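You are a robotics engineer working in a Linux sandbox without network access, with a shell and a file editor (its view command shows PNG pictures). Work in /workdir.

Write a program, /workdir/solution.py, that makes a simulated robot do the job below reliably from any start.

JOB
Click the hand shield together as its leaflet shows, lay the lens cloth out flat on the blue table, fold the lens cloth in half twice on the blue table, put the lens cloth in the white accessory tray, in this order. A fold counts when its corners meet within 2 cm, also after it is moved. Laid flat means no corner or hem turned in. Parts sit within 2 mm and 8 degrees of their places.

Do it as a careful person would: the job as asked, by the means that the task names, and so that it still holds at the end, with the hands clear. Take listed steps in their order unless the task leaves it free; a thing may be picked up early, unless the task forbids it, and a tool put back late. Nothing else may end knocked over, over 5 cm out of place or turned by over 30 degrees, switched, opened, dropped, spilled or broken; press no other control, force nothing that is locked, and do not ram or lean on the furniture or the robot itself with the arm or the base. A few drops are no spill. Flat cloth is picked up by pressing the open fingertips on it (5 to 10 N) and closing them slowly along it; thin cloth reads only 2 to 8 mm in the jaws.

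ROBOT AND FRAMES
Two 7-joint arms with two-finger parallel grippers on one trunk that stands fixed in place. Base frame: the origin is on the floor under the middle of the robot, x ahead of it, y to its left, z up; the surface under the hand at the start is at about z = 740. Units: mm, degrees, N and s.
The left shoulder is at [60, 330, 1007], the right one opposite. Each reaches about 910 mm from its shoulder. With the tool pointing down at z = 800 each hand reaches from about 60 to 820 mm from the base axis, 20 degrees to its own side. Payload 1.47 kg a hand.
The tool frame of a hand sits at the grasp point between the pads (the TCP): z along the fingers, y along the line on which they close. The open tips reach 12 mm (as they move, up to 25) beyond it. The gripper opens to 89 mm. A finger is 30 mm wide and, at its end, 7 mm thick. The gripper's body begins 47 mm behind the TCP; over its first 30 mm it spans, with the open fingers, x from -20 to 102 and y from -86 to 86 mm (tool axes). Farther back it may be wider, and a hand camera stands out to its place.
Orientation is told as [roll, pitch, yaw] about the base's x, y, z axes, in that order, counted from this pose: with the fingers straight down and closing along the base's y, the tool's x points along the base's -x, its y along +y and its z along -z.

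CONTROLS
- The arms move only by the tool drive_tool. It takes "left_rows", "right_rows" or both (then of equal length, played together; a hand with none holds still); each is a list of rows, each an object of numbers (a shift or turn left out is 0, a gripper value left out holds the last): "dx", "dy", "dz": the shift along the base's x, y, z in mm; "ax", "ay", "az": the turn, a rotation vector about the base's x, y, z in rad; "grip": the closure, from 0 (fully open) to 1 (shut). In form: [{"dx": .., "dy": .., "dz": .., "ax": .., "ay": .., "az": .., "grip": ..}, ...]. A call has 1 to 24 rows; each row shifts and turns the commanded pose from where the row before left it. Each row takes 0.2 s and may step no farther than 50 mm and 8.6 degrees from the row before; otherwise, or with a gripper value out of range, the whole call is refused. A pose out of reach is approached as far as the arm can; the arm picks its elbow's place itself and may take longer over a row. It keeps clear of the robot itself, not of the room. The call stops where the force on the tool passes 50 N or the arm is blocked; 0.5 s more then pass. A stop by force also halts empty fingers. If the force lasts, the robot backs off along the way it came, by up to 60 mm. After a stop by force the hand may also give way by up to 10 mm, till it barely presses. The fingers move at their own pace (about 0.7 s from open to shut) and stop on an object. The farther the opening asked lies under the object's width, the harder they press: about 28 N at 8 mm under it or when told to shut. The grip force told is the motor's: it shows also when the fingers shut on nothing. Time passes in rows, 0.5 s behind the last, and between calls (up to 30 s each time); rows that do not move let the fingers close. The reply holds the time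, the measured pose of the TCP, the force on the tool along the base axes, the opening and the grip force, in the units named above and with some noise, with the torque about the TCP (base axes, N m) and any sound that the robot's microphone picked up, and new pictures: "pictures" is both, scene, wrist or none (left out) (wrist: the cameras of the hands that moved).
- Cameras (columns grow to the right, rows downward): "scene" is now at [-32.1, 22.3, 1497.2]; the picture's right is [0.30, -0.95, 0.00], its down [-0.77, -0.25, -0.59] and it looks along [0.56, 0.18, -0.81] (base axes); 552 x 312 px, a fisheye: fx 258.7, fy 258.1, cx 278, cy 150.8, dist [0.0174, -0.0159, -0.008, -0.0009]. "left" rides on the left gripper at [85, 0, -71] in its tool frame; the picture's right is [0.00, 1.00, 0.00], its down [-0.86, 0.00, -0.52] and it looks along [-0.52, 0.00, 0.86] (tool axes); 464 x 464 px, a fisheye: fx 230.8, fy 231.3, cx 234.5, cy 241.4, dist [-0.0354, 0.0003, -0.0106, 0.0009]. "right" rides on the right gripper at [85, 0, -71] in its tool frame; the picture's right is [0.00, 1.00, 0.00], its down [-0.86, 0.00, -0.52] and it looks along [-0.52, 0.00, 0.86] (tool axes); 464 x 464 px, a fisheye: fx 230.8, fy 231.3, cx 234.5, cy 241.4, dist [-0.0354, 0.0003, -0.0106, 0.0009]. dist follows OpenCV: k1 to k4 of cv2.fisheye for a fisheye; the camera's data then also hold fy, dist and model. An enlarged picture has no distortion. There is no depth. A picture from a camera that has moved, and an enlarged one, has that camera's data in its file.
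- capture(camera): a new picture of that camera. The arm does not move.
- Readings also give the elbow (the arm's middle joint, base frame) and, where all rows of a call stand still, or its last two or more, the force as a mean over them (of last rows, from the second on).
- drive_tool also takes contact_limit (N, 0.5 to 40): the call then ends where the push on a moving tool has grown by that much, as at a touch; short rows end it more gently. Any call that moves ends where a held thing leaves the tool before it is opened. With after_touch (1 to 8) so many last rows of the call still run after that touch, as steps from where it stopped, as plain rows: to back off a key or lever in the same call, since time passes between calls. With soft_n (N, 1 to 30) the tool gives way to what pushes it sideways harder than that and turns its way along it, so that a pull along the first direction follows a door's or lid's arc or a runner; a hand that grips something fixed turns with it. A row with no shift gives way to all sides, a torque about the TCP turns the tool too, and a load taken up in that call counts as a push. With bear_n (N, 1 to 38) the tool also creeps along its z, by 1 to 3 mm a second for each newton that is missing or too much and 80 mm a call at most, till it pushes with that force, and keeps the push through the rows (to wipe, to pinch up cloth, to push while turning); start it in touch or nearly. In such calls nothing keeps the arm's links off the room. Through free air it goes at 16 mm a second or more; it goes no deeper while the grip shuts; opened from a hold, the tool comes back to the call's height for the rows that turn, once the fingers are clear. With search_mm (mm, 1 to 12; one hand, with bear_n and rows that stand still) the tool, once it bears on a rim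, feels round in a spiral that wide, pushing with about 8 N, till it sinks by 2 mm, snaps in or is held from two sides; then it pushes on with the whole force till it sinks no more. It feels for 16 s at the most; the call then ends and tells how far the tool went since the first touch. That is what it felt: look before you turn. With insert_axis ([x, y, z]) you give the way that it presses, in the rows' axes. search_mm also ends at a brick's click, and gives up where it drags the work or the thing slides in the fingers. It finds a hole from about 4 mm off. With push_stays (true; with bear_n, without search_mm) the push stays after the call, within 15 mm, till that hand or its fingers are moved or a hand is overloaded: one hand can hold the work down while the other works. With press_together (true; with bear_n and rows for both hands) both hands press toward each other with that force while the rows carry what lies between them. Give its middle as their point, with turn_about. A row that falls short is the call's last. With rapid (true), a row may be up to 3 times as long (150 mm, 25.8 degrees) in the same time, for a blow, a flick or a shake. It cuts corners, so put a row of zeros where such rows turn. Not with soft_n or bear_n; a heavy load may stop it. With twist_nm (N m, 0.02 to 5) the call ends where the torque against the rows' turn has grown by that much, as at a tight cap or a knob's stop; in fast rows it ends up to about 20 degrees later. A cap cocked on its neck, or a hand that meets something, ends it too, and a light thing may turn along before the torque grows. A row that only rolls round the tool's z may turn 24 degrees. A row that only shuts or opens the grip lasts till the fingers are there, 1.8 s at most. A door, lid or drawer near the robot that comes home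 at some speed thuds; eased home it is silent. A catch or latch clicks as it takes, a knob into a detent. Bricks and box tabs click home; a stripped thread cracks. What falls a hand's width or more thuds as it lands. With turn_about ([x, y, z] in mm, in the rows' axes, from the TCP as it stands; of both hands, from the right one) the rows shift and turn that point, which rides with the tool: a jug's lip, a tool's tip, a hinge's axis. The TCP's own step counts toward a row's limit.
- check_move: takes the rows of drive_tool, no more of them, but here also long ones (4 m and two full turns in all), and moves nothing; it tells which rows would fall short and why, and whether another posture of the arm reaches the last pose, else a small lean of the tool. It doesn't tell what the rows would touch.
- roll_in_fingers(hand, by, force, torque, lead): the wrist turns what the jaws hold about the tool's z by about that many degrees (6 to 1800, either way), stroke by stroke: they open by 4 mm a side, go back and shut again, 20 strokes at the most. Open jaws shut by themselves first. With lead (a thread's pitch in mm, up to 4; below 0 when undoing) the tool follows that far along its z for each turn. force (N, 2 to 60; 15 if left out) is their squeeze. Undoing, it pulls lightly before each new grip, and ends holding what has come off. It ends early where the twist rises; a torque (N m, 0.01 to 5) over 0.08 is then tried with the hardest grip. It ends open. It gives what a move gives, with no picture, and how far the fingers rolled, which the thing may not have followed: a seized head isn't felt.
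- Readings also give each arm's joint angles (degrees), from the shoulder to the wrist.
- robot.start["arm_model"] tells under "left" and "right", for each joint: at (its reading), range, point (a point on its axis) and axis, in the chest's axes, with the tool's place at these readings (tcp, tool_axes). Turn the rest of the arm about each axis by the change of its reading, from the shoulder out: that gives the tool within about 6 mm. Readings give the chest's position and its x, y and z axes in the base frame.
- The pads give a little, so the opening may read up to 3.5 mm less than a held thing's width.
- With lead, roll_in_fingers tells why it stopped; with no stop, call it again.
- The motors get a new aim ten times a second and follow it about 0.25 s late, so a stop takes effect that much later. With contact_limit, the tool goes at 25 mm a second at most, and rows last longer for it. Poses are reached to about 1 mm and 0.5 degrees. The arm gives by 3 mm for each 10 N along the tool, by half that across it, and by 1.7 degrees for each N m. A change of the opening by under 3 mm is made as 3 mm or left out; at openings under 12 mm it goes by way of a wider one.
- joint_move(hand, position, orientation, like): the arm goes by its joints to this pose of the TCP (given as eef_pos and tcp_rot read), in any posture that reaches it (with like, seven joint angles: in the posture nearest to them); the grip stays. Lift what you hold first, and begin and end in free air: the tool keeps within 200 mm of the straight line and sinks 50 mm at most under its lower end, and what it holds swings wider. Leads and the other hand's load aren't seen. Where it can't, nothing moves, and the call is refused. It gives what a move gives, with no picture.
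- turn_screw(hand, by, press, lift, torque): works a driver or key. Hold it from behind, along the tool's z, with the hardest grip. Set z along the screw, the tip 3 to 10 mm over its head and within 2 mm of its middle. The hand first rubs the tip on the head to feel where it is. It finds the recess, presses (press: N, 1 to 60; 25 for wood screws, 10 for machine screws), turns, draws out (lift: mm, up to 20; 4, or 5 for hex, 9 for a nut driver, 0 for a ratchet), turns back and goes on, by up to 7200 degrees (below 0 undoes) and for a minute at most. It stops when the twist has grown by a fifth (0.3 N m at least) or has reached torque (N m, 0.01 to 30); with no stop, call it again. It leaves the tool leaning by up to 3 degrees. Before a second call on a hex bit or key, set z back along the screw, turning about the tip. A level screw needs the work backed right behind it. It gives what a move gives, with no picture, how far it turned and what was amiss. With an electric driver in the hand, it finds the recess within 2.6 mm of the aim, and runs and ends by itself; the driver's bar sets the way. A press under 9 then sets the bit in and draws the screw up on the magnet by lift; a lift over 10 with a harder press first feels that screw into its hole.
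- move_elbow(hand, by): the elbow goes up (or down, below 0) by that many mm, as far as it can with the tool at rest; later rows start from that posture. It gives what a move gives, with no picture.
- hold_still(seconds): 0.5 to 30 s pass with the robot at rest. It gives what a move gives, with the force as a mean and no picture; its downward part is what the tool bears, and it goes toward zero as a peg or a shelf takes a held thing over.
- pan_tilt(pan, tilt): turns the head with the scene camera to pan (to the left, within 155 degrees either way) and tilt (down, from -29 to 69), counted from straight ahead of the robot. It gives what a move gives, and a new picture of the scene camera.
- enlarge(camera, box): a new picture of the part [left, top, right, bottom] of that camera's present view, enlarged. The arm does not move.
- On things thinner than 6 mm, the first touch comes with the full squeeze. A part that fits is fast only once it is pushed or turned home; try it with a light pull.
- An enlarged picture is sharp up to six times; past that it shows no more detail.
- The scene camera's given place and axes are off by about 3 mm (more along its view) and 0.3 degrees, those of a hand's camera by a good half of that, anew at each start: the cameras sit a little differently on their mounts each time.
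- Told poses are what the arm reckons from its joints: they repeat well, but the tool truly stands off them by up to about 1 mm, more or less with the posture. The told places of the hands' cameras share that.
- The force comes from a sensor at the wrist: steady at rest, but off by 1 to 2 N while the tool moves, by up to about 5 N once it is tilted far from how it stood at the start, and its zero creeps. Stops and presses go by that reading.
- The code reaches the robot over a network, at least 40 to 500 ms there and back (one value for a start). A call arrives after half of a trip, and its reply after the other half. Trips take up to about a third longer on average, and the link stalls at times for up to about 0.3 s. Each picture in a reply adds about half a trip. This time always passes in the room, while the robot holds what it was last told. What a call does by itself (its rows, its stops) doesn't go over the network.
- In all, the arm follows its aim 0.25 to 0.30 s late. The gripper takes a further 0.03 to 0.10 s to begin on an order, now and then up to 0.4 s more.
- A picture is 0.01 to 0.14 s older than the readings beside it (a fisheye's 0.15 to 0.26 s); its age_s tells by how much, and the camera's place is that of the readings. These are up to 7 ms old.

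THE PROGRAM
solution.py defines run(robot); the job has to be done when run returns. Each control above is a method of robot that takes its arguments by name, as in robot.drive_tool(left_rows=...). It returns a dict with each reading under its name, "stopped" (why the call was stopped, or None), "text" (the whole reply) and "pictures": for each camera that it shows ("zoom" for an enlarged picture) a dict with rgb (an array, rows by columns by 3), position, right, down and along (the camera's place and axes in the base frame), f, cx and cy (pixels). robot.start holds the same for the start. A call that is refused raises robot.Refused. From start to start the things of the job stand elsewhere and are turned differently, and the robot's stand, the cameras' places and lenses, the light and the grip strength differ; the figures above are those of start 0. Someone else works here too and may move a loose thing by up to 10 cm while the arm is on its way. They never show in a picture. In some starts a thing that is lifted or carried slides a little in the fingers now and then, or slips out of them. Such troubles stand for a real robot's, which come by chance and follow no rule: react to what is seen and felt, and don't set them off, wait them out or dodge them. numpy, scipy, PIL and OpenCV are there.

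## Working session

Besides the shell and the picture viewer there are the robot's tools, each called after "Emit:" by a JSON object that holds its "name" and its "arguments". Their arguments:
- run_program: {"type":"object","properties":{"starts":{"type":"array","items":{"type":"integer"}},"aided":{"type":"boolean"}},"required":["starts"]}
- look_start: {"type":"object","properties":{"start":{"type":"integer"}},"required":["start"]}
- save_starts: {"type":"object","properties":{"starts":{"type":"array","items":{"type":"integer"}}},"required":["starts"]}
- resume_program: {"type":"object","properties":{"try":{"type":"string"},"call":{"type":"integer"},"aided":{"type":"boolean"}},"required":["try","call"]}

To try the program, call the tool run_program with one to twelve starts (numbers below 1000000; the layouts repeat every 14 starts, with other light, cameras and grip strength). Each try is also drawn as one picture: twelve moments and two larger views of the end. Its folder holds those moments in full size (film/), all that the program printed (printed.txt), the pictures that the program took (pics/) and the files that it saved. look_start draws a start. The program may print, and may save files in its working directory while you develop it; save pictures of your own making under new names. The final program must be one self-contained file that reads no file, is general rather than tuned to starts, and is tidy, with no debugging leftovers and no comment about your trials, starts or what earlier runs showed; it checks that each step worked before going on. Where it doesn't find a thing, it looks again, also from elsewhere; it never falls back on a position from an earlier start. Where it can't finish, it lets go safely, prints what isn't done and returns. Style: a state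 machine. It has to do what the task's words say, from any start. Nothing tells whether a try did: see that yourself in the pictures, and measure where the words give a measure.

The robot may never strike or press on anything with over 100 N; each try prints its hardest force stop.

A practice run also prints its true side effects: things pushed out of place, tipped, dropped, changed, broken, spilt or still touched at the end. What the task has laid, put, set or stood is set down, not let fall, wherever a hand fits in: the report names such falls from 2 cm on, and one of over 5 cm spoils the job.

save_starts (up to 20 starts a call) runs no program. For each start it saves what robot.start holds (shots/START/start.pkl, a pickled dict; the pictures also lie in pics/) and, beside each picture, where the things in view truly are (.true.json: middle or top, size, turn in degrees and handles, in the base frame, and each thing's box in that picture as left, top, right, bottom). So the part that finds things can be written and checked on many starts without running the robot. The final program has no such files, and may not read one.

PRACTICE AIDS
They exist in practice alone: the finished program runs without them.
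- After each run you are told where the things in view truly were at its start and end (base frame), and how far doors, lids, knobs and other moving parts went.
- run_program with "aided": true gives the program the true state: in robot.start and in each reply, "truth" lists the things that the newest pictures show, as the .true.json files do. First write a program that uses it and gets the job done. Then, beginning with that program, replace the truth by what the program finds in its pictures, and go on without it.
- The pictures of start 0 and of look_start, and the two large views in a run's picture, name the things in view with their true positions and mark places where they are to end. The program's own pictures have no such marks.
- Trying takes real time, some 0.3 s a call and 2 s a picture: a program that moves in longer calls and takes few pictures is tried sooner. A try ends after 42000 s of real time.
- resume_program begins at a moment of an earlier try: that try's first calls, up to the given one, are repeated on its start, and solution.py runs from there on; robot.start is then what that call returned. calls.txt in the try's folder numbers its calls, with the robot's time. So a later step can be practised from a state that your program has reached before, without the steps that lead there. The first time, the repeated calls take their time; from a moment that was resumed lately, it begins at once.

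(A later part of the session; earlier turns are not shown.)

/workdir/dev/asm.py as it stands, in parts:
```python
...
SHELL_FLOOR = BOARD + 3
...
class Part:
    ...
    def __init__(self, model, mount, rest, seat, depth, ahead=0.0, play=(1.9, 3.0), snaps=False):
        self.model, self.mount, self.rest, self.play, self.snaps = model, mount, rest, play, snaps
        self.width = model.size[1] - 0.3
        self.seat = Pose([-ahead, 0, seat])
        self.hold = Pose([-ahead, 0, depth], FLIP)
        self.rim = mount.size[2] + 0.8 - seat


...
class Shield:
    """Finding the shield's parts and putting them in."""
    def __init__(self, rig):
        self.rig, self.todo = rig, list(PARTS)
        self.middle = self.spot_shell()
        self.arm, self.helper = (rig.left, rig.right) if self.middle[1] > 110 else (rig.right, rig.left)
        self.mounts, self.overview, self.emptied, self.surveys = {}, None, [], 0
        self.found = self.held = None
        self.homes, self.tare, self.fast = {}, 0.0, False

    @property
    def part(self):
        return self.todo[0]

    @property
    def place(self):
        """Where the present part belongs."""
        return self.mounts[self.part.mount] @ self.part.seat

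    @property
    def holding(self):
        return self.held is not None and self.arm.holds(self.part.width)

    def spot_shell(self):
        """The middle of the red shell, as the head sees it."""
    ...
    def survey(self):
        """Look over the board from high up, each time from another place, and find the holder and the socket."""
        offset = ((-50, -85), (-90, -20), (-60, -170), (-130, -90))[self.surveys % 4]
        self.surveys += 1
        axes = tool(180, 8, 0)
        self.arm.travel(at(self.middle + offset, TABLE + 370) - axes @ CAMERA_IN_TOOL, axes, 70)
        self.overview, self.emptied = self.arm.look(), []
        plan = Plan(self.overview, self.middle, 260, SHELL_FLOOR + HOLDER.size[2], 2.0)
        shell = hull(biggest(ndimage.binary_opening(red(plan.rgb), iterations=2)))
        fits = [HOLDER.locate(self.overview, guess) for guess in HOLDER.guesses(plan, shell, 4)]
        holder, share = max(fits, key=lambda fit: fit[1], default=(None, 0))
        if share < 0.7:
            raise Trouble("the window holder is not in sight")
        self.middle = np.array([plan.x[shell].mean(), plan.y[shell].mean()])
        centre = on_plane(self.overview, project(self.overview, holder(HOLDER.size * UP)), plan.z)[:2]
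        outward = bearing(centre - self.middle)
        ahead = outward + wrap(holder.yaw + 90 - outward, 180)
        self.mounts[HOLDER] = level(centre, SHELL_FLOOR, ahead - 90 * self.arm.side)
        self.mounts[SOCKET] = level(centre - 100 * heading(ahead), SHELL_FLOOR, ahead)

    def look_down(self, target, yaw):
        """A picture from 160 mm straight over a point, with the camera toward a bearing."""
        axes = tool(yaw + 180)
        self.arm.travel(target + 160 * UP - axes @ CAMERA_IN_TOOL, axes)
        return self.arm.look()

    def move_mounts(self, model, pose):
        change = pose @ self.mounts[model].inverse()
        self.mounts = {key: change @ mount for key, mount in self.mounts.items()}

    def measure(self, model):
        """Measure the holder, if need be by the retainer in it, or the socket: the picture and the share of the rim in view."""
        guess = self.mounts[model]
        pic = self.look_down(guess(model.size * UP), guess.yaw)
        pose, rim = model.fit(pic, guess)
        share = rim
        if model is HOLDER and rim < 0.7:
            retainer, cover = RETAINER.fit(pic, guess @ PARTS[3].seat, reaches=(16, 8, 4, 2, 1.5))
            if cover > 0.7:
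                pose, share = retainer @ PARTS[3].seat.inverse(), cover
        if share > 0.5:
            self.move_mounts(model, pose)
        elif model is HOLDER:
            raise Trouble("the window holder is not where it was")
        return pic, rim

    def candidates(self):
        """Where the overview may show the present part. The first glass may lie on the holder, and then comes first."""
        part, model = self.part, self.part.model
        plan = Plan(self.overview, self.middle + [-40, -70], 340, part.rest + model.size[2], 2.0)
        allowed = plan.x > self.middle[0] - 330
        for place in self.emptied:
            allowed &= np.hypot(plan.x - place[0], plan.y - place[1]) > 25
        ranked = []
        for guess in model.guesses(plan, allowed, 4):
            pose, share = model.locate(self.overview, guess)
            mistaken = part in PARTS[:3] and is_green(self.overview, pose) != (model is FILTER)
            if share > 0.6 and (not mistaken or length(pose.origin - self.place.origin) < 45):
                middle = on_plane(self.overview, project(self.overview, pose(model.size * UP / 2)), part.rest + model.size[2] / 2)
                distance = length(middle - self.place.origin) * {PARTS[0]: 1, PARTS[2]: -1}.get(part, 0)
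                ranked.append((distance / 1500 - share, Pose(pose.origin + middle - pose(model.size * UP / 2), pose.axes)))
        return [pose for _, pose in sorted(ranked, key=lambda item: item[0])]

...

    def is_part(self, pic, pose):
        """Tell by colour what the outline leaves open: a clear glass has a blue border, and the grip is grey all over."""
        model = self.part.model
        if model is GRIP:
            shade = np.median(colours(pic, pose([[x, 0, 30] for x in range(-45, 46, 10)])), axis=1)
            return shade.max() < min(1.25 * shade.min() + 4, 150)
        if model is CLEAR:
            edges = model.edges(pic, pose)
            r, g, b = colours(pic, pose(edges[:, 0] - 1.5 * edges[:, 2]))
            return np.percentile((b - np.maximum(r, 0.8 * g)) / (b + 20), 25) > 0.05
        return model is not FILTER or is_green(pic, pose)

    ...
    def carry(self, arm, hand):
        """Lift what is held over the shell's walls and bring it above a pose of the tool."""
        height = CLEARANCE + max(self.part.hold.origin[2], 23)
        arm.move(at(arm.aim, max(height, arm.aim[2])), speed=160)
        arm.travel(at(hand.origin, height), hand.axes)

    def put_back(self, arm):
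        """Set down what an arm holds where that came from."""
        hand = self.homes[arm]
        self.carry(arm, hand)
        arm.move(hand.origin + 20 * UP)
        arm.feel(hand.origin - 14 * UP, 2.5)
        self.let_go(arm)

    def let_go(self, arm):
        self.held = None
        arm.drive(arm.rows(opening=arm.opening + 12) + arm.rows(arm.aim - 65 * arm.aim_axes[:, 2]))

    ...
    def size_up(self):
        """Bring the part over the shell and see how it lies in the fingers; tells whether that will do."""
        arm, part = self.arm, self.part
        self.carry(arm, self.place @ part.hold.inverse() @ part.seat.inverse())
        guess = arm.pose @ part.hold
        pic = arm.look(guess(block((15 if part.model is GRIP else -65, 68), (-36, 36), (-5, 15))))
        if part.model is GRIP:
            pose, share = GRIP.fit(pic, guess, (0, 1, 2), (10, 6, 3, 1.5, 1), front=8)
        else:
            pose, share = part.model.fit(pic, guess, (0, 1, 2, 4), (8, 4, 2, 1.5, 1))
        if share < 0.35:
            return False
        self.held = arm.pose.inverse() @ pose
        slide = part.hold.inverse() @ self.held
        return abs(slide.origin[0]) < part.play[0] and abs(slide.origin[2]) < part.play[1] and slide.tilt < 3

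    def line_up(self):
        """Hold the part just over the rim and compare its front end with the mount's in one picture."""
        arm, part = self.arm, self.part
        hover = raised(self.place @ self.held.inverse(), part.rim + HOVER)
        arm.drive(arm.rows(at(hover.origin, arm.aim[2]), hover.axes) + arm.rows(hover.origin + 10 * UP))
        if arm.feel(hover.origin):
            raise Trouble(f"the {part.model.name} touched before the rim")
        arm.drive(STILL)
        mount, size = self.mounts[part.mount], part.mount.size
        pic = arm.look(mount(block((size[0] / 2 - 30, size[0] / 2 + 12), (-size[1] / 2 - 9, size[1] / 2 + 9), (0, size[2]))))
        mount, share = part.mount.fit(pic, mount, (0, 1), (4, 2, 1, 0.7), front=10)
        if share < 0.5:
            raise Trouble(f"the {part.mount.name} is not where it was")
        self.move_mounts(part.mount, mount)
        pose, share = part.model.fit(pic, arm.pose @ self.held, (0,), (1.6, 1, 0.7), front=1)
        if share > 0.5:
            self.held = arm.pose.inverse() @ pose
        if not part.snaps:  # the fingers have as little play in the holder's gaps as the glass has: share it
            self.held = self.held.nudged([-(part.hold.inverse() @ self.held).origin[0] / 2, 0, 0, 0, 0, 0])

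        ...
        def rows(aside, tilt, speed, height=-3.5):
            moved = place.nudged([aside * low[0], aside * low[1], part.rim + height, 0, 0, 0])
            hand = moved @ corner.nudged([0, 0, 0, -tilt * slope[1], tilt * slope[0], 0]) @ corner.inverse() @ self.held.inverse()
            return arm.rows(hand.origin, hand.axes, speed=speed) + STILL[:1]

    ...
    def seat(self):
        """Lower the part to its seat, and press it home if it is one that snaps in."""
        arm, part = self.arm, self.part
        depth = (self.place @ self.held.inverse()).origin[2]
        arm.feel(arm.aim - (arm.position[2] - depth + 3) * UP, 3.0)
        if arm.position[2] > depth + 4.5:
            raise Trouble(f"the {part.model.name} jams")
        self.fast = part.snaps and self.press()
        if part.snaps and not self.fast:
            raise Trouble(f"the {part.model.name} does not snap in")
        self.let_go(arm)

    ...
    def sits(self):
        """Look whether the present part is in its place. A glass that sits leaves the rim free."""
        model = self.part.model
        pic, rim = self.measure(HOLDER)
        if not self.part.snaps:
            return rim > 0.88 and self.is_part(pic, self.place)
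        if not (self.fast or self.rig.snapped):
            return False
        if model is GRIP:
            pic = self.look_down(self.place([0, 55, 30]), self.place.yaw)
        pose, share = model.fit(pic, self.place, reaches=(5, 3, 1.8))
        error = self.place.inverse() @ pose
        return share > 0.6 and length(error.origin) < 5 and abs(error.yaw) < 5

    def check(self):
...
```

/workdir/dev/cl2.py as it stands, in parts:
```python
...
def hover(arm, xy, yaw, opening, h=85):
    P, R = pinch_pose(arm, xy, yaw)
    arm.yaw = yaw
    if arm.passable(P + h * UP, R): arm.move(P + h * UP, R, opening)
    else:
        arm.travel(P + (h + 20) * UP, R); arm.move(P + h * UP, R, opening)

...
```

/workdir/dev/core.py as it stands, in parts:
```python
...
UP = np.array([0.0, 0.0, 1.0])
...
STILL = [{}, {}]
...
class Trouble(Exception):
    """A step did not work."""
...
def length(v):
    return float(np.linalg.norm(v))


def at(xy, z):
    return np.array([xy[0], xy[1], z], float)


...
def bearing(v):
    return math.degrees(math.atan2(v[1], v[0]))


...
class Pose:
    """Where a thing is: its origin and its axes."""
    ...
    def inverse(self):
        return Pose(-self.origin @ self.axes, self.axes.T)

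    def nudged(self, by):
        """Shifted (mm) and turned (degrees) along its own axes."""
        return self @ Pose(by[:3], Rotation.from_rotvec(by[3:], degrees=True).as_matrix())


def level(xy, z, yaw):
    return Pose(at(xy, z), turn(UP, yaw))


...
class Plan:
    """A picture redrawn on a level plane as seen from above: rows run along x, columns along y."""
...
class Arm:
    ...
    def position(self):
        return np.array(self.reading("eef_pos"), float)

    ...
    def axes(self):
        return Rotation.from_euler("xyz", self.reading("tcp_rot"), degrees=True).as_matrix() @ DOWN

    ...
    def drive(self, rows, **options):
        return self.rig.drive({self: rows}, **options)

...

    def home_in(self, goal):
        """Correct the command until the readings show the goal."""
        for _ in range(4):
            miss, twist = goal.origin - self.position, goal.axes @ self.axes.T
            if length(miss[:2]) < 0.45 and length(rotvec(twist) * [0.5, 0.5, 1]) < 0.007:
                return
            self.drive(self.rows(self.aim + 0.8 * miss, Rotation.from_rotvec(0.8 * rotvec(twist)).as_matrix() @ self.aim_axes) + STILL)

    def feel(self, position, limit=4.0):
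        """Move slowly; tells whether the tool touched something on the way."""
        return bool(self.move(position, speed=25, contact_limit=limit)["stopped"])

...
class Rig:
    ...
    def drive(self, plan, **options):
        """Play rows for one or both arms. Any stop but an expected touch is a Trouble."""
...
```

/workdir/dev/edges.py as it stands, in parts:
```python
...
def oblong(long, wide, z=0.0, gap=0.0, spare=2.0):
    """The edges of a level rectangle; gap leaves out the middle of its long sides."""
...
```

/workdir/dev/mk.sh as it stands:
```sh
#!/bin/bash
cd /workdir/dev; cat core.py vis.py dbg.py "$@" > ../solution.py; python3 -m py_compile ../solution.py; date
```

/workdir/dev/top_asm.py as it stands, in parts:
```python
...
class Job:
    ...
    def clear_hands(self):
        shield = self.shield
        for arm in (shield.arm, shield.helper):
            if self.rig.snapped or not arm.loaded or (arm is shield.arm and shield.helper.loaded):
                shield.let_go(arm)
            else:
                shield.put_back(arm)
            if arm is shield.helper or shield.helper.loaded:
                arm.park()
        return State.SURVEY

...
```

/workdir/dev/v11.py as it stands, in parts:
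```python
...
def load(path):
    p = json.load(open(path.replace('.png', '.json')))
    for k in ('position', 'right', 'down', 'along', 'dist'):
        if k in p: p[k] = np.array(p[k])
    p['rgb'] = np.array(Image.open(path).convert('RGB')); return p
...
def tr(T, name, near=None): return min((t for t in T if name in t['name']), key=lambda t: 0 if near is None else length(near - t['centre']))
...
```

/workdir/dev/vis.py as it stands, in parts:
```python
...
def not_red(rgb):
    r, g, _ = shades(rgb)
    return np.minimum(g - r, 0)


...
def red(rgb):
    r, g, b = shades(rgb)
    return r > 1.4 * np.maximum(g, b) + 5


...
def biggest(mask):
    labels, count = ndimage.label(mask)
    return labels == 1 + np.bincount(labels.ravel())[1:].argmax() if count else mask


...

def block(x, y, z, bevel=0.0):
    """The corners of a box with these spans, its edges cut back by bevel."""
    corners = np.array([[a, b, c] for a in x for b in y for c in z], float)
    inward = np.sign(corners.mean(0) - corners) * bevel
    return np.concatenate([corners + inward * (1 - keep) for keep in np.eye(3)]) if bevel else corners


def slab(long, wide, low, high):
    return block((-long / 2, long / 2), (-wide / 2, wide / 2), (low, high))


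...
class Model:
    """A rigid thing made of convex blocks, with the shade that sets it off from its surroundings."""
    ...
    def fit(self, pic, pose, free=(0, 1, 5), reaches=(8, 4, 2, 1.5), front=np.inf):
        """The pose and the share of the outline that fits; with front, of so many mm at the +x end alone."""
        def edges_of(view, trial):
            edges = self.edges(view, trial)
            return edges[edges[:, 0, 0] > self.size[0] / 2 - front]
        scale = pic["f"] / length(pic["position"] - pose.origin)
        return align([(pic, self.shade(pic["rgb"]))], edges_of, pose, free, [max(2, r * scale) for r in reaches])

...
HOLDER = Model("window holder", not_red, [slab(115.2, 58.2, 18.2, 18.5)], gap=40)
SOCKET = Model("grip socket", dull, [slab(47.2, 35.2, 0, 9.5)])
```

View /workdir/pics/m.png

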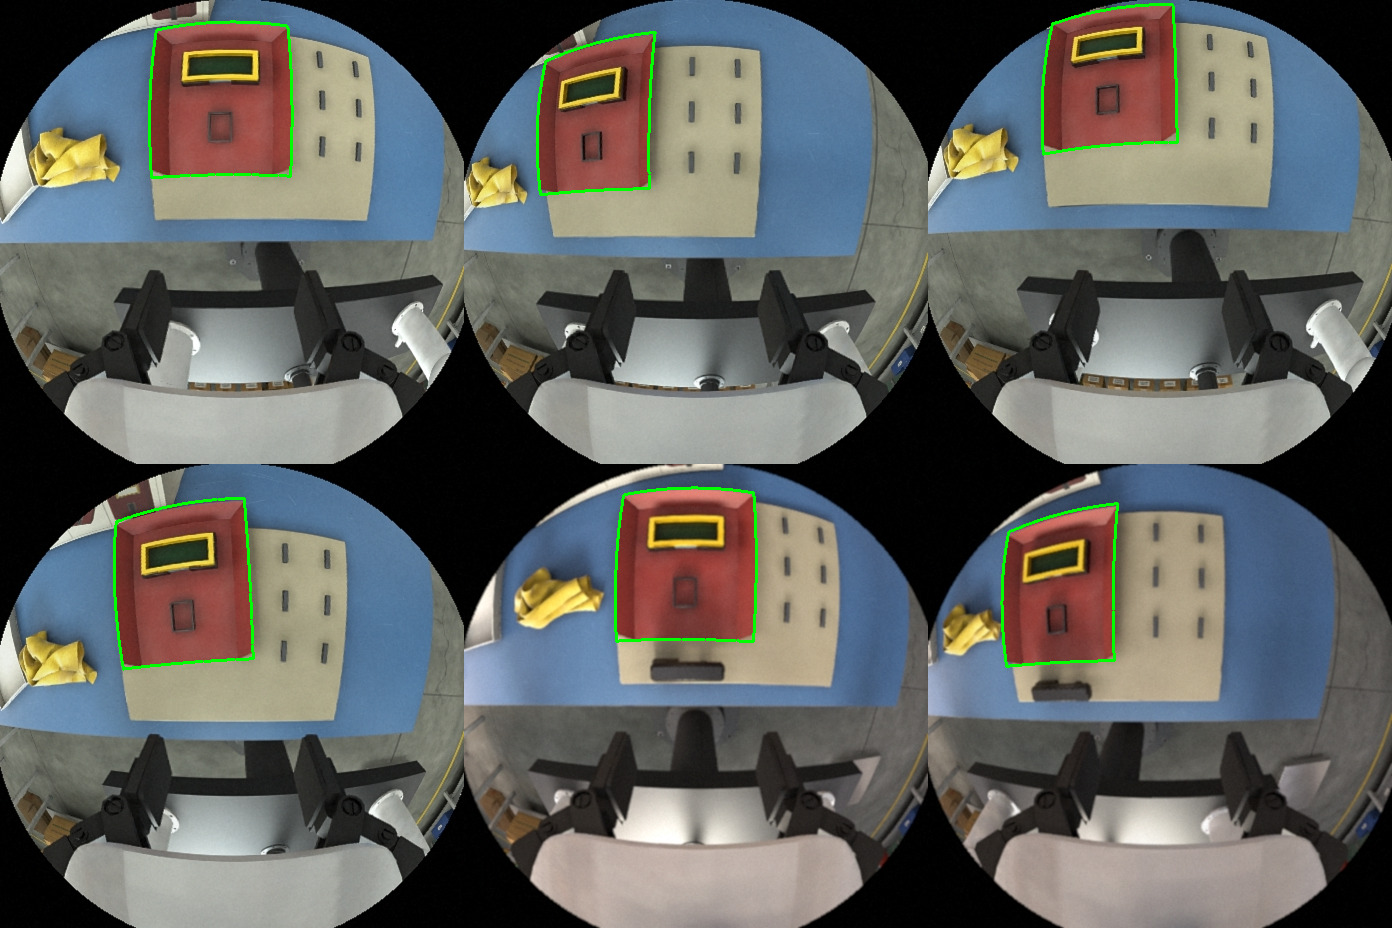

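```bash
cd /workdir/dev; python3 - <<'E'
def sub(path, old, new, count=1):
    s=open(path).read(); assert s.count(old)>=1, old; open(path,'w').write(s.replace(old,new,count))
def between(path, a, b, new):
    s=open(path).read(); i=s.index(a); j=s.index(b,i) if b else len(s); open(path,'w').write(s[:i]+new+s[j:])
A='asm.py'
sub('vis.py','''SOCKET = Model(''','''SHELL = Model("red shell", lambda rgb: -not_red(rgb), [slab(259, 204, 28.5, 29)])
SOCKET = Model(''')
sub('vis.py','''def block(x, y, z''','''def oblong(plan, mask):
    """The corners of the smallest oblong round a mask of the plan."""
    return plan.place(cv2.boxPoints(cv2.minAreaRect(cv2.findNonZero(mask.astype(np.uint8)))))


def block(x, y, z''')
between(A,'''        plan = Plan(self.overview, self.middle, 260, SHELL_FLOOR''','    def look_down','''        plan = Plan(self.overview, self.middle, 280, SHELL_FLOOR + SHELL.size[2], 2.0)
        shell = biggest(ndimage.binary_opening(red(plan.rgb), iterations=2))
        if shell.sum() * plan.step ** 2 < 25000:
            self.middle = self.spot_shell()
            raise Trouble("the shield's shell is not where it was")
        corners = oblong(plan, shell)
        self.middle = corners.mean(0)
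        yaw = bearing(max(np.diff(corners[:3], axis=0), key=length))
        floor = self.mounts[HOLDER].origin[2] if self.mounts else SHELL_FLOOR
        options = []
        for ahead in (yaw, yaw + 180):
            pose, _ = SHELL.fit(self.overview, level(self.middle, floor, ahead), reaches=(12, 6, 4, 3), front=245)
            options.append({HOLDER: pose.nudged([46, 0, 0, 0, 0, -90 * self.arm.side]), SOCKET: pose.nudged([-54, 0, 0, 0, 0, 0])})
        self.mounts = max(options, key=lambda mounts: sum(model.fit(self.overview, pose, (0, 1), (6, 4, 3))[1]
                                                          for model, pose in mounts.items()))

''')
between(A,'    def measure(self','    def candidates','''    def measure(self, model):
        """Measure the holder or the socket from above, if enough of its rim shows: the picture and that share."""
        guess = self.mounts[model]
        pic = self.look_down(guess(model.size * UP), guess.yaw)
        pose, rim = model.fit(pic, guess, (0, 1, 2, 5) if model is HOLDER else (0, 1, 5))
        if rim > 0.8 and abs(pose.origin[2] - SHELL_FLOOR) < 6:
            self.move_mounts(model, pose)
        return pic, rim

''')
sub(A,'''    @property
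    def holding(self):''','''    @property
    def rest(self):
        """The height at which the present part waits, as this arm reckons heights."""
        return self.part.rest + self.mounts[HOLDER].origin[2] - SHELL_FLOOR

    @property
    def holding(self):''')
s=open(A).read()
i=s.index('    def candidates'); j=s.index('    def is_part')
s=s[:i]+s[i:j].replace('part.rest','self.rest')+s[j:]; open(A,'w').write(s)
sub(A,'self.rim = mount.size[2] + 0.8 - seat','self.rim = mount.size[2] + 0.2 - seat')
s=open(A).read().replace('.5, 21)','.5, 20.5)'); open(A,'w').write(s)
sub(A,'''        """Bring the part over the shell and see how it lies in the fingers; tells whether that will do."""
        arm, part = self.arm, self.part
        self.carry(arm, self.place @ part.hold.inverse() @ part.seat.inverse())
''','''        """Bring the part over the shell's floor and see how it lies in the fingers; tells whether that will do."""
        arm, part = self.arm, self.part
        self.carry(arm, Pose(self.mounts[SOCKET]([-part.seat.origin[0], 0, 0]), (self.place @ part.hold.inverse()).axes))
''')
sub(A,'''        arm.drive(arm.rows(at(hover.origin, arm.aim[2]), hover.axes) + arm.rows(hover.origin + 10 * UP))''',
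'''        arm.drive(arm.rows(at(hover.origin, arm.aim[2]), hover.axes) + STILL[:1] + arm.rows(hover.origin + 10 * UP))''')
between('core.py','    def home_in','    def feel','''    def home_in(self, goal):
        """Correct the command until the readings show the goal, along the tool's x."""
        for _ in range(3):
            way = goal.axes[:, 0]
            miss = (goal.origin - self.position) @ way
            if abs(miss) < 0.6:
                return
            self.drive(self.rows(self.aim + 0.7 * miss * way) + STILL)

''')
E
./mk.sh asm.py top_asm.py
cat > t12.py <<'E'
from v11 import *
for run in sorted(glob.glob('/workdir/runs/0[23][90]_start*')):
    if '020' in run: continue
    o=[]
    for f in sorted(glob.glob(run+'/p_*survey.pkl'))[:6]:
        pic,P,R,w,T=pickle.load(open(f,'rb')); t=tr(T,'hand sh'); c=np.array(t['centre']); g=level(c,753,t['yaw']+90)
        class A:
            side=1
            travel=lambda *a:0
            look=lambda *a:pic
        sh=Shield.__new__(Shield); sh.arm=A; sh.middle=c[:2]+[9,-9]; sh.surveys=0; sh.mounts={}; sh.survey()
        d=g.inverse()@sh.mounts[SOCKET]; o.append('%s %.1f'%(np.round(d.origin[:2]+[54,0],1),d.yaw))
    print(run[-2:],*o)
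E
python3 t12.py | sed 's/\[ */[/g; s/  */ /g'; sed -n '/def candidates/,/def is_part/p' asm.py
```

```text
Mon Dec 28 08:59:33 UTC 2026
42 [-1.1 0.9] -0.2 [-0.4 0.4] -0.4 [-0.9 0.1] -0.2 [-0.3 0.3] -0.0 [-0.6 1.4] -0.4 [-0.8 1.5] -0.3
44 [0.1 -0.5] -0.2
46 [-1.7 -0.1] -0.4
49 [0.8 0.6] -0.1 [1.8 0.5] 0.2 [1.4 0.6] 0.2 [2. 0.5] 0.1 [1.2 0.4] 0.2 [2.2 0.8] 0.1
52 [0.2 -0. ] -0.2 [0.7 0.2] -0.6
53 [-0.9 -0.1] 0.1 [-0.7 -0.1] -0.0 [-1.2 -0.3] 0.0
56 [0.2 1.3] -0.2 [0.7 1.6] -0.3 [0.8 1.6] -0.2 [1.3 1.5] -0.2 [1.1 1.8] -0.2 [0.5 1.5] -0.2
58 [0.2 1.9] -0.2 [-0.3 1.8] -0.3
60 [-0.3 0.2] 0.1 [0.1 0.7] -0.1 [-0.2 0. ] -0.1 [0.2 0.6] -0.1 [0.3 0.2] -0.1 [0.1 0.8] -0.2
61 [-1.6 0.7] 0.0
63 [-0.8 1.5] -0.1 [-1.3 1.4] -0.4 [0.1 1.7] -0.5 [0.2 0.5] 0.2
64 [-2.2 0.8] -0.0 [-1.7 1.3] 0.1
66 [-0.4 -0.2] -0.1 [-0.5 0.8] -0.7
67 [1.6 0.5] -0.0 [2.5 0.7] -0.1 [2. 0.8] 0.0 [3.7 0.7] 0.3 [2.5 0.4] 0.3 [2.8 0.8] 0.2
    def candidates(self):
        """Where the overview may show the present part. The first glass may lie on the holder, and then comes first."""
        part, model = self.part, self.part.model
        plan = Plan(self.overview, self.middle + [-40, -70], 340, self.rest + model.size[2], 2.0)
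        allowed = plan.x > self.middle[0] - 330
        for place in self.emptied:
            allowed &= np.hypot(plan.x - place[0], plan.y - place[1]) > 25
        ranked = []
        for guess in model.guesses(plan, allowed, 4):
            pose, share = model.locate(self.overview, guess)
            mistaken = part in PARTS[:3] and is_green(self.overview, pose) != (model is FILTER)
            if share > 0.6 and (not mistaken or length(pose.origin - self.place.origin) < 45):
                middle = on_plane(self.overview, project(self.overview, pose(model.size * UP / 2)), self.rest + model.size[2] / 2)
                distance = length(middle - self.place.origin) * {PARTS[0]: 1, PARTS[2]: -1}.get(part, 0)
                ranked.append((distance / 1500 - share, Pose(pose.origin + middle - pose(model.size * UP / 2), pose.axes)))
        return [pose for _, pose in sorted(ranked, key=lambda item: item[0])]

    def find(self):
        """Look at the candidates from nearby, and measure the one that is the part."""
        part, model = self.part, self.part.model
        if part.mount is SOCKET:
            self.measure(SOCKET)
        for pose in self.candidates():
            centre = pose(model.size * UP / 2)
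            hand = self.grasp(level(centre, self.rest, pose.yaw) if model is not GRIP else pose)
            if max(arm.model.ease(hand) for arm in self.rig.arms) < 0:
                continue
            pic = self.look_down(centre + ([-60, 0, 10] if model is GRIP else 0), hand.yaw)
            self.found, share = model.locate(pic, level(centre, self.rest, pose.yaw))
            if share > 0.65 and self.is_part(pic, self.found):
                return
        raise Trouble(f"the {model.name} is not in sight")

    def is_part(self, pic, pose):
```

```bash
cd /workdir/dev; python3 - <<'E'
def sub(path, old, new, count=1):
    s=open(path).read(); assert s.count(old)>=1, old; open(path,'w').write(s.replace(old,new,count))
A='asm.py'
sub(A,'''        arm.feel(arm.aim - (arm.position[2] - depth + 3) * UP, 3.0)
        if arm.position[2] > depth + 4.5:
            raise''','''        for limit in (3.0, 9.0):
            arm.feel(arm.aim - (arm.position[2] - depth + 3) * UP, limit)
            if arm.position[2] < depth + 4.5:
                break
        else:
            raise''')
sub(A,'''        pose, share = model.fit(pic, self.place, reaches=(5, 3, 1.8))
        error = self.place.inverse() @ pose
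        return share > 0.6 and length(error.origin) < 5 and abs(error.yaw) < 5
''','''        pose, share = model.fit(pic, self.place, reaches=(7, 4, 1.8))
        error = self.place.inverse() @ pose
        if share < 0.55 or length(error.origin) > 8 or abs(error.yaw) > 5:
            return False
        self.move_mounts(self.part.mount, pose @ self.part.seat.inverse())
        return True
''')
sub('top_asm.py','''            if self.rig.snapped or not arm.loaded or (arm is shield.arm and shield.helper.loaded):
                shield.let_go(arm)
            else:
                shield.put_back(arm)
''','''            if arm.loaded and not self.rig.snapped and not (arm is shield.arm and shield.helper.loaded):
                shield.put_back(arm)
            elif arm.position[2] < 1000:
                shield.let_go(arm)
''')
E
./mk.sh asm.py top_asm.py
```

```text
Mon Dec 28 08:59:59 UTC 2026
```

Emit:
{"name": "run_program", "arguments": {"starts": [56,67,63,60,46,70,59,68], "aided": true}}

```text
start 56: the program ran to its end; ended at 341 s after 200 calls; force stops 0; side effects: none; picture: runs/031_start56/film.png
truly, at the start (base frame, mm): clear cover glass middle [640.0, 12.0, 759.0], turned -90.0 degrees; dark green filter glass middle [560.0, 12.0, 759.0], turned -90.0 degrees; clear cover glass middle [480.0, 12.0, 759.0], turned -90.0 degrees; yellow glass retainer middle [360.0, -14.0, 756.0], turned 65.0 degrees; black shield grip middle [346.0, 214.0, 762.0], turned 180.0 degrees; lens cloth middle [489.0, 511.0, 760.0], its own corners [[486.0, 614.0, 741.0], [547.0, 531.0, 741.0], [427.0, 400.0, 741.0], [446.0, 423.0, 780.0]], 22% lying open; blue table top [670.0, 490.0, 740.0], turned -90.0 degrees; white accessory tray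 top [519.0, 743.0, 744.0], turned -71.0 degrees; short kitting board middle [520.0, 130.0, 749.0], turned -90.0 degrees; hand shield middle [554.0, 208.0, 766.0], turned -90.0 degrees; shield leaflet middle [833.0, 427.0, 873.0], turned -97.0 degrees
truly, at the end (base frame, mm): clear cover glass middle [382.0, 207.0, 760.0], turned 91.0 degrees; dark green filter glass middle [383.0, 207.0, 763.0], turned 91.0 degrees; clear cover glass middle [383.0, 207.0, 766.0], turned 91.0 degrees; yellow glass retainer middle [383.0, 206.0, 774.0], turned -89.0 degrees; black shield grip middle [518.0, 208.0, 774.0], turned 90.0 degrees; lens cloth middle [489.0, 511.0, 760.0], its own corners [[486.0, 614.0, 741.0], [547.0, 531.0, 741.0], [427.0, 400.0, 741.0], [446.0, 423.0, 780.0]], 22% lying open; blue table top [670.0, 490.0, 740.0], turned -90.0 degrees; short kitting board middle [520.0, 130.0, 749.0], turned -90.0 degrees; hand shield middle [430.0, 207.0, 766.0], turned 91.0 degrees; shield leaflet middle [833.0, 427.0, 873.0], turned -97.0 degrees
PICK_PART the fingers came down on something
CHECK_PART the part does not sit in its place
LINE_UP the part has slid in the fingers
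DONE 340.8

start 67: the program ran to its end; ended at 315 s after 201 calls; force stops 0; side effects: none; picture: runs/031_start67/film.png
truly, at the start (base frame, mm): clear cover glass middle [690.0, -188.0, 759.0], turned -90.0 degrees; dark green filter glass middle [610.0, -188.0, 759.0], turned -90.0 degrees; clear cover glass middle [530.0, -188.0, 759.0], turned -90.0 degrees; yellow glass retainer middle [419.0, -261.0, 755.0], turned -126.0 degrees; black shield grip middle [434.0, 5.0, 771.0], turned 0.0 degrees; lens cloth middle [609.0, 289.0, 760.0], its own corners [[601.0, 386.0, 741.0], [653.0, 289.0, 742.0], [552.0, 202.0, 742.0], [566.0, 228.0, 778.0]], 18% lying open; blue table top [720.0, 290.0, 740.0], turned -90.0 degrees; white accessory tray top [596.0, 521.0, 744.0], turned -103.0 degrees; hand shield middle [604.0, 8.0, 766.0], turned -90.0 degrees; short kitting board middle [570.0, -70.0, 749.0], turned -90.0 degrees
truly, at the end (base frame, mm): clear cover glass middle [649.0, 11.0, 760.0], turned -91.0 degrees; dark green filter glass middle [649.0, 12.0, 763.0], turned -91.0 degrees; clear cover glass middle [649.0, 11.0, 766.0], turned -91.0 degrees; yellow glass retainer middle [648.0, 12.0, 774.0], turned -91.0 degrees; black shield grip middle [513.0, 14.0, 774.0], turned -91.0 degrees; lens cloth middle [609.0, 289.0, 760.0], its own corners [[601.0, 386.0, 741.0], [653.0, 289.0, 742.0], [552.0, 202.0, 742.0], [566.0, 228.0, 778.0]], 18% lying open; blue table top [720.0, 290.0, 740.0], turned -90.0 degrees; white accessory tray top [596.0, 521.0, 744.0], turned -103.0 degrees; hand shield middle [602.0, 13.0, 766.0], turned -91.0 degrees; short kitting board middle [570.0, -70.0, 749.0], turned -90.0 degrees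; white accessory tray middle [596.0, 521.0, 755.0], turned -103.0 degrees
LINE_UP stopped in row 6 (right hand): the held thing left the tool; the commanded pose is now the measured one
LINE_UP stopped in row 2 (right hand): the held thing left the tool; the commanded pose is now the measured one
LINE_UP the dark green filter glass does not go in
PICK_PART the yellow retainer is not in the fingers
CHECK_PART the part does not sit in its place
SEAT_PART the black grip jams
DONE 314.8

start 63: the program ran to its end; ended at 240 s after 154 calls; force stops 0; side effects: none; picture: runs/031_start63/film.png
truly, at the start (base frame, mm): clear cover glass middle [690.0, -188.0, 759.0], turned -90.0 degrees; dark green filter glass middle [610.0, -188.0, 759.0], turned -90.0 degrees; clear cover glass middle [530.0, -188.0, 759.0], turned -90.0 degrees; yellow glass retainer middle [446.0, -244.0, 756.0], turned 113.0 degrees; black shield grip middle [434.0, 5.0, 771.0], turned 0.0 degrees; lens cloth middle [575.0, 262.0, 760.0], its own corners [[566.0, 359.0, 741.0], [634.0, 281.0, 743.0], [538.0, 159.0, 741.0], [574.0, 181.0, 760.0]], 19% lying open; blue table top [720.0, 290.0, 740.0], turned -90.0 degrees; white accessory tray top [634.0, 535.0, 744.0], turned -92.0 degrees; short kitting board middle [570.0, -70.0, 749.0], turned -90.0 degrees; hand shield middle [604.0, 8.0, 766.0], turned -90.0 degrees
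truly, at the end (base frame, mm): clear cover glass middle [656.0, 8.0, 760.0], turned -91.0 degrees; dark green filter glass middle [656.0, 7.0, 763.0], turned -90.0 degrees; clear cover glass middle [656.0, 8.0, 766.0], turned -90.0 degrees; yellow glass retainer middle [655.0, 8.0, 774.0], turned 89.0 degrees; black shield grip middle [520.0, 9.0, 774.0], turned -90.0 degrees; lens cloth middle [575.0, 262.0, 760.0], its own corners [[566.0, 359.0, 741.0], [634.0, 281.0, 743.0], [538.0, 159.0, 741.0], [574.0, 181.0, 760.0]], 19% lying open; blue table top [720.0, 290.0, 740.0], turned -90.0 degrees; white accessory tray top [634.0, 535.0, 744.0], turned -92.0 degrees; hand shield middle [609.0, 8.0, 766.0], turned -90.0 degrees; short kitting board middle [570.0, -70.0, 749.0], turned -90.0 degrees; white accessory tray middle [634.0, 535.0, 755.0], turned -92.0 degrees
LINE_UP the part has slid in the fingers
LINE_UP the part has slid in the fingers
DONE 239.7

start 60: the program ran to its end; ended at 237 s after 146 calls; force stops 0; side effects: none; picture: runs/031_start60/film.png
truly, at the start (base frame, mm): clear cover glass middle [690.0, -138.0, 759.0], turned -90.0 degrees; dark green filter glass middle [610.0, -138.0, 759.0], turned -90.0 degrees; clear cover glass middle [530.0, -138.0, 759.0], turned -90.0 degrees; yellow glass retainer middle [412.0, -225.0, 753.0], turned 81.0 degrees; black shield grip middle [434.0, 55.0, 771.0], turned 0.0 degrees; lens cloth middle [524.0, 328.0, 759.0], its own corners [[500.0, 421.0, 741.0], [573.0, 345.0, 741.0], [487.0, 219.0, 741.0], [482.0, 248.0, 741.0]], 19% lying open; blue table top [720.0, 340.0, 740.0], turned -90.0 degrees; white accessory tray top [551.0, 582.0, 744.0], turned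 -72.0 degrees; hand shield middle [604.0, 58.0, 766.0], turned -90.0 degrees; short kitting board middle [570.0, -20.0, 749.0], turned -90.0 degrees
truly, at the end (base frame, mm): clear cover glass middle [654.0, 58.0, 766.0], turned -91.0 degrees; dark green filter glass middle [654.0, 59.0, 763.0], turned -91.0 degrees; clear cover glass middle [654.0, 59.0, 760.0], turned -91.0 degrees; yellow glass retainer middle [654.0, 58.0, 774.0], turned 89.0 degrees; black shield grip middle [519.0, 61.0, 774.0], turned -91.0 degrees; lens cloth middle [524.0, 328.0, 759.0], its own corners [[500.0, 421.0, 741.0], [573.0, 345.0, 741.0], [487.0, 219.0, 741.0], [482.0, 248.0, 741.0]], 19% lying open; blue table top [720.0, 340.0, 740.0], turned -90.0 degrees; white accessory tray top [551.0, 582.0, 744.0], turned -72.0 degrees; hand shield middle [607.0, 59.0, 766.0], turned -91.0 degrees; short kitting board middle [570.0, -20.0, 749.0], turned -90.0 degrees; white accessory tray middle [551.0, 582.0, 755.0], turned -72.0 degrees
SEAT_PART the clear cover glass jams
SEAT_PART the yellow retainer jams
DONE 236.8

start 46: the program ran to its end; ended at 336 s after 221 calls; force stops 0; side effects: none; picture: runs/031_start46/film.png
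truly, at the start (base frame, mm): clear cover glass middle [690.0, -138.0, 759.0], turned -90.0 degrees; dark green filter glass middle [610.0, -138.0, 759.0], turned -90.0 degrees; clear cover glass middle [530.0, -138.0, 759.0], turned -90.0 degrees; yellow glass retainer middle [412.0, -225.0, 753.0], turned 81.0 degrees; black shield grip middle [434.0, 55.0, 771.0], turned 0.0 degrees; lens cloth middle [524.0, 328.0, 759.0], its own corners [[500.0, 421.0, 741.0], [573.0, 345.0, 741.0], [487.0, 219.0, 741.0], [482.0, 248.0, 741.0]], 19% lying open; blue table top [720.0, 340.0, 740.0], turned -90.0 degrees; white accessory tray top [551.0, 582.0, 744.0], turned -72.0 degrees; short kitting board middle [570.0, -20.0, 749.0], turned -90.0 degrees; hand shield middle [604.0, 58.0, 766.0], turned -90.0 degrees
truly, at the end (base frame, mm): clear cover glass middle [645.0, 56.0, 760.0], turned -93.0 degrees; dark green filter glass middle [645.0, 56.0, 763.0], turned -93.0 degrees; clear cover glass middle [645.0, 56.0, 766.0], turned -93.0 degrees; yellow glass retainer middle [644.0, 56.0, 774.0], turned 87.0 degrees; black shield grip middle [509.0, 63.0, 774.0], turned -93.0 degrees; lens cloth middle [524.0, 328.0, 759.0], its own corners [[500.0, 421.0, 741.0], [573.0, 345.0, 741.0], [487.0, 219.0, 741.0], [482.0, 248.0, 741.0]], 19% lying open; blue table top [720.0, 340.0, 740.0], turned -90.0 degrees; white accessory tray top [551.0, 582.0, 744.0], turned -72.0 degrees; hand shield middle [598.0, 58.0, 766.0], turned -93.0 degrees; short kitting board middle [570.0, -20.0, 749.0], turned -90.0 degrees; white accessory tray middle [551.0, 582.0, 755.0], turned -72.0 degrees
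LINE_UP the clear cover glass does not go in
LINE_UP the clear cover glass touched before the rim
LINE_UP the window holder is not where it was
CHECK_PART the part does not sit in its place
LINE_UP the black grip does not go in
LINE_UP the black grip touched before the rim
DONE 335.6

start 70: the program ran to its end; ended at 256 s after 149 calls; force stops 0; side effects: none; picture: runs/031_start70/film.png
truly, at the start (base frame, mm): clear cover glass middle [640.0, 12.0, 759.0], turned -90.0 degrees; dark green filter glass middle [560.0, 12.0, 759.0], turned -90.0 degrees; clear cover glass middle [480.0, 12.0, 759.0], turned -90.0 degrees; yellow glass retainer middle [360.0, -14.0, 756.0], turned 65.0 degrees; black shield grip middle [346.0, 214.0, 762.0], turned 180.0 degrees; lens cloth middle [489.0, 511.0, 760.0], its own corners [[486.0, 614.0, 741.0], [547.0, 531.0, 741.0], [427.0, 400.0, 741.0], [446.0, 423.0, 780.0]], 22% lying open; blue table top [670.0, 490.0, 740.0], turned -90.0 degrees; white accessory tray top [519.0, 743.0, 744.0], turned -71.0 degrees; short kitting board middle [520.0, 130.0, 749.0], turned -90.0 degrees; hand shield middle [554.0, 208.0, 766.0], turned -90.0 degrees; shield leaflet middle [833.0, 427.0, 873.0], turned -97.0 degrees; white accessory tray middle [519.0, 743.0, 755.0], turned -71.0 degrees
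truly, at the end (base frame, mm): clear cover glass middle [606.0, 207.0, 760.0], turned -91.0 degrees; dark green filter glass middle [606.0, 207.0, 763.0], turned -91.0 degrees; clear cover glass middle [605.0, 206.0, 766.0], turned -91.0 degrees; yellow glass retainer middle [606.0, 207.0, 774.0], turned 89.0 degrees; black shield grip middle [471.0, 208.0, 774.0], turned -91.0 degrees; lens cloth middle [489.0, 511.0, 760.0], its own corners [[486.0, 614.0, 741.0], [547.0, 531.0, 741.0], [427.0, 400.0, 741.0], [446.0, 423.0, 780.0]], 22% lying open; hand shield middle [559.0, 207.0, 766.0], turned -91.0 degrees; short kitting board middle [520.0, 130.0, 749.0], turned -90.0 degrees
DONE 255.3

start 59: the program ran to its end; ended at 191 s after 128 calls; force stops 0; side effects: none; picture: runs/031_start59/film.png
truly, at the start (base frame, mm): clear cover glass middle [640.0, 12.0, 759.0], turned -90.0 degrees; dark green filter glass middle [560.0, 12.0, 759.0], turned -90.0 degrees; clear cover glass middle [480.0, 12.0, 759.0], turned -90.0 degrees; yellow glass retainer middle [374.0, -32.0, 756.0], turned -180.0 degrees; black shield grip middle [384.0, 205.0, 771.0], turned 0.0 degrees; lens cloth middle [537.0, 446.0, 756.0], its own corners [[516.0, 540.0, 741.0], [588.0, 472.0, 741.0], [502.0, 329.0, 750.0], [447.0, 358.0, 741.0]], 27% lying open; blue table top [670.0, 490.0, 740.0], turned -90.0 degrees; white accessory tray top [560.0, 733.0, 744.0], turned -90.0 degrees; short kitting board middle [520.0, 130.0, 749.0], turned -90.0 degrees; hand shield middle [554.0, 208.0, 766.0], turned -90.0 degrees; shield leaflet middle [821.0, 439.0, 873.0], turned -86.0 degrees
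truly, at the end (base frame, mm): clear cover glass middle [606.0, 207.0, 760.0], turned -90.0 degrees; dark green filter glass middle [606.0, 207.0, 763.0], turned -90.0 degrees; clear cover glass middle [605.0, 208.0, 766.0], turned -90.0 degrees; yellow glass retainer middle [606.0, 207.0, 774.0], turned 90.0 degrees; black shield grip middle [471.0, 207.0, 774.0], turned -90.0 degrees; lens cloth middle [537.0, 446.0, 756.0], its own corners [[516.0, 540.0, 741.0], [588.0, 472.0, 741.0], [502.0, 329.0, 750.0], [447.0, 358.0, 741.0]], 27% lying open; hand shield middle [560.0, 207.0, 766.0], turned -90.0 degrees; short kitting board middle [520.0, 130.0, 749.0], turned -90.0 degrees
CHECK_PART the part does not sit in its place
DONE 190.6

start 68: the program ran to its end; ended at 161 s after 109 calls; force stops 0; side effects: none; picture: runs/031_start68/film.png
truly, at the start (base frame, mm): clear cover glass middle [690.0, -138.0, 759.0], turned -90.0 degrees; dark green filter glass middle [610.0, -138.0, 759.0], turned -90.0 degrees; clear cover glass middle [530.0, -138.0, 759.0], turned -90.0 degrees; yellow glass retainer middle [420.0, -153.0, 756.0], turned -108.0 degrees; black shield grip middle [434.0, 55.0, 771.0], turned 0.0 degrees; lens cloth middle [629.0, 331.0, 759.0], its own corners [[616.0, 428.0, 741.0], [681.0, 346.0, 741.0], [592.0, 220.0, 741.0], [623.0, 248.0, 761.0]], 20% lying open; blue table top [720.0, 340.0, 740.0], turned -90.0 degrees; white accessory tray top [534.0, 590.0, 744.0], turned -108.0 degrees; short kitting board middle [570.0, -20.0, 749.0], turned -90.0 degrees; hand shield middle [604.0, 58.0, 766.0], turned -90.0 degrees
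truly, at the end (base frame, mm): clear cover glass middle [690.0, -138.0, 759.0], turned -90.0 degrees; dark green filter glass middle [632.0, 56.0, 778.0], turned -90.0 degrees; clear cover glass middle [662.0, 58.0, 760.0], turned -90.0 degrees; yellow glass retainer middle [420.0, -153.0, 756.0], turned -108.0 degrees; black shield grip middle [434.0, 55.0, 771.0], turned 0.0 degrees; lens cloth middle [629.0, 331.0, 759.0], its own corners [[616.0, 428.0, 741.0], [681.0, 346.0, 741.0], [592.0, 220.0, 741.0], [623.0, 248.0, 761.0]], 20% lying open; blue table top [720.0, 340.0, 740.0], turned -90.0 degrees; white accessory tray top [534.0, 590.0, 744.0], turned -108.0 degrees; hand shield middle [616.0, 58.0, 766.0], turned -90.0 degrees; short kitting board middle [570.0, -20.0, 749.0], turned -90.0 degrees; white accessory tray middle [534.0, 590.0, 755.0], turned -108.0 degrees; shield leaflet middle [889.0, 263.0, 873.0], turned -96.0 degrees
LINE_UP stopped in row 5 (right hand): the held thing left the tool; the commanded pose is now the measured one
PICK_PART the dark green filter glass is not in the fingers
FIND_PART the dark green filter glass is not in sight
FIND_PART the dark green filter glass is not in sight
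FIND_PART the dark green filter glass is not in sight
FIND_PART the dark green filter glass is not in sight
FIND_PART the dark green filter glass is not in sight
FIND_PART the dark green filter glass is not in sight
FIND_PART the dark green filter glass is not in sight
GIVE_UP 160.7
```

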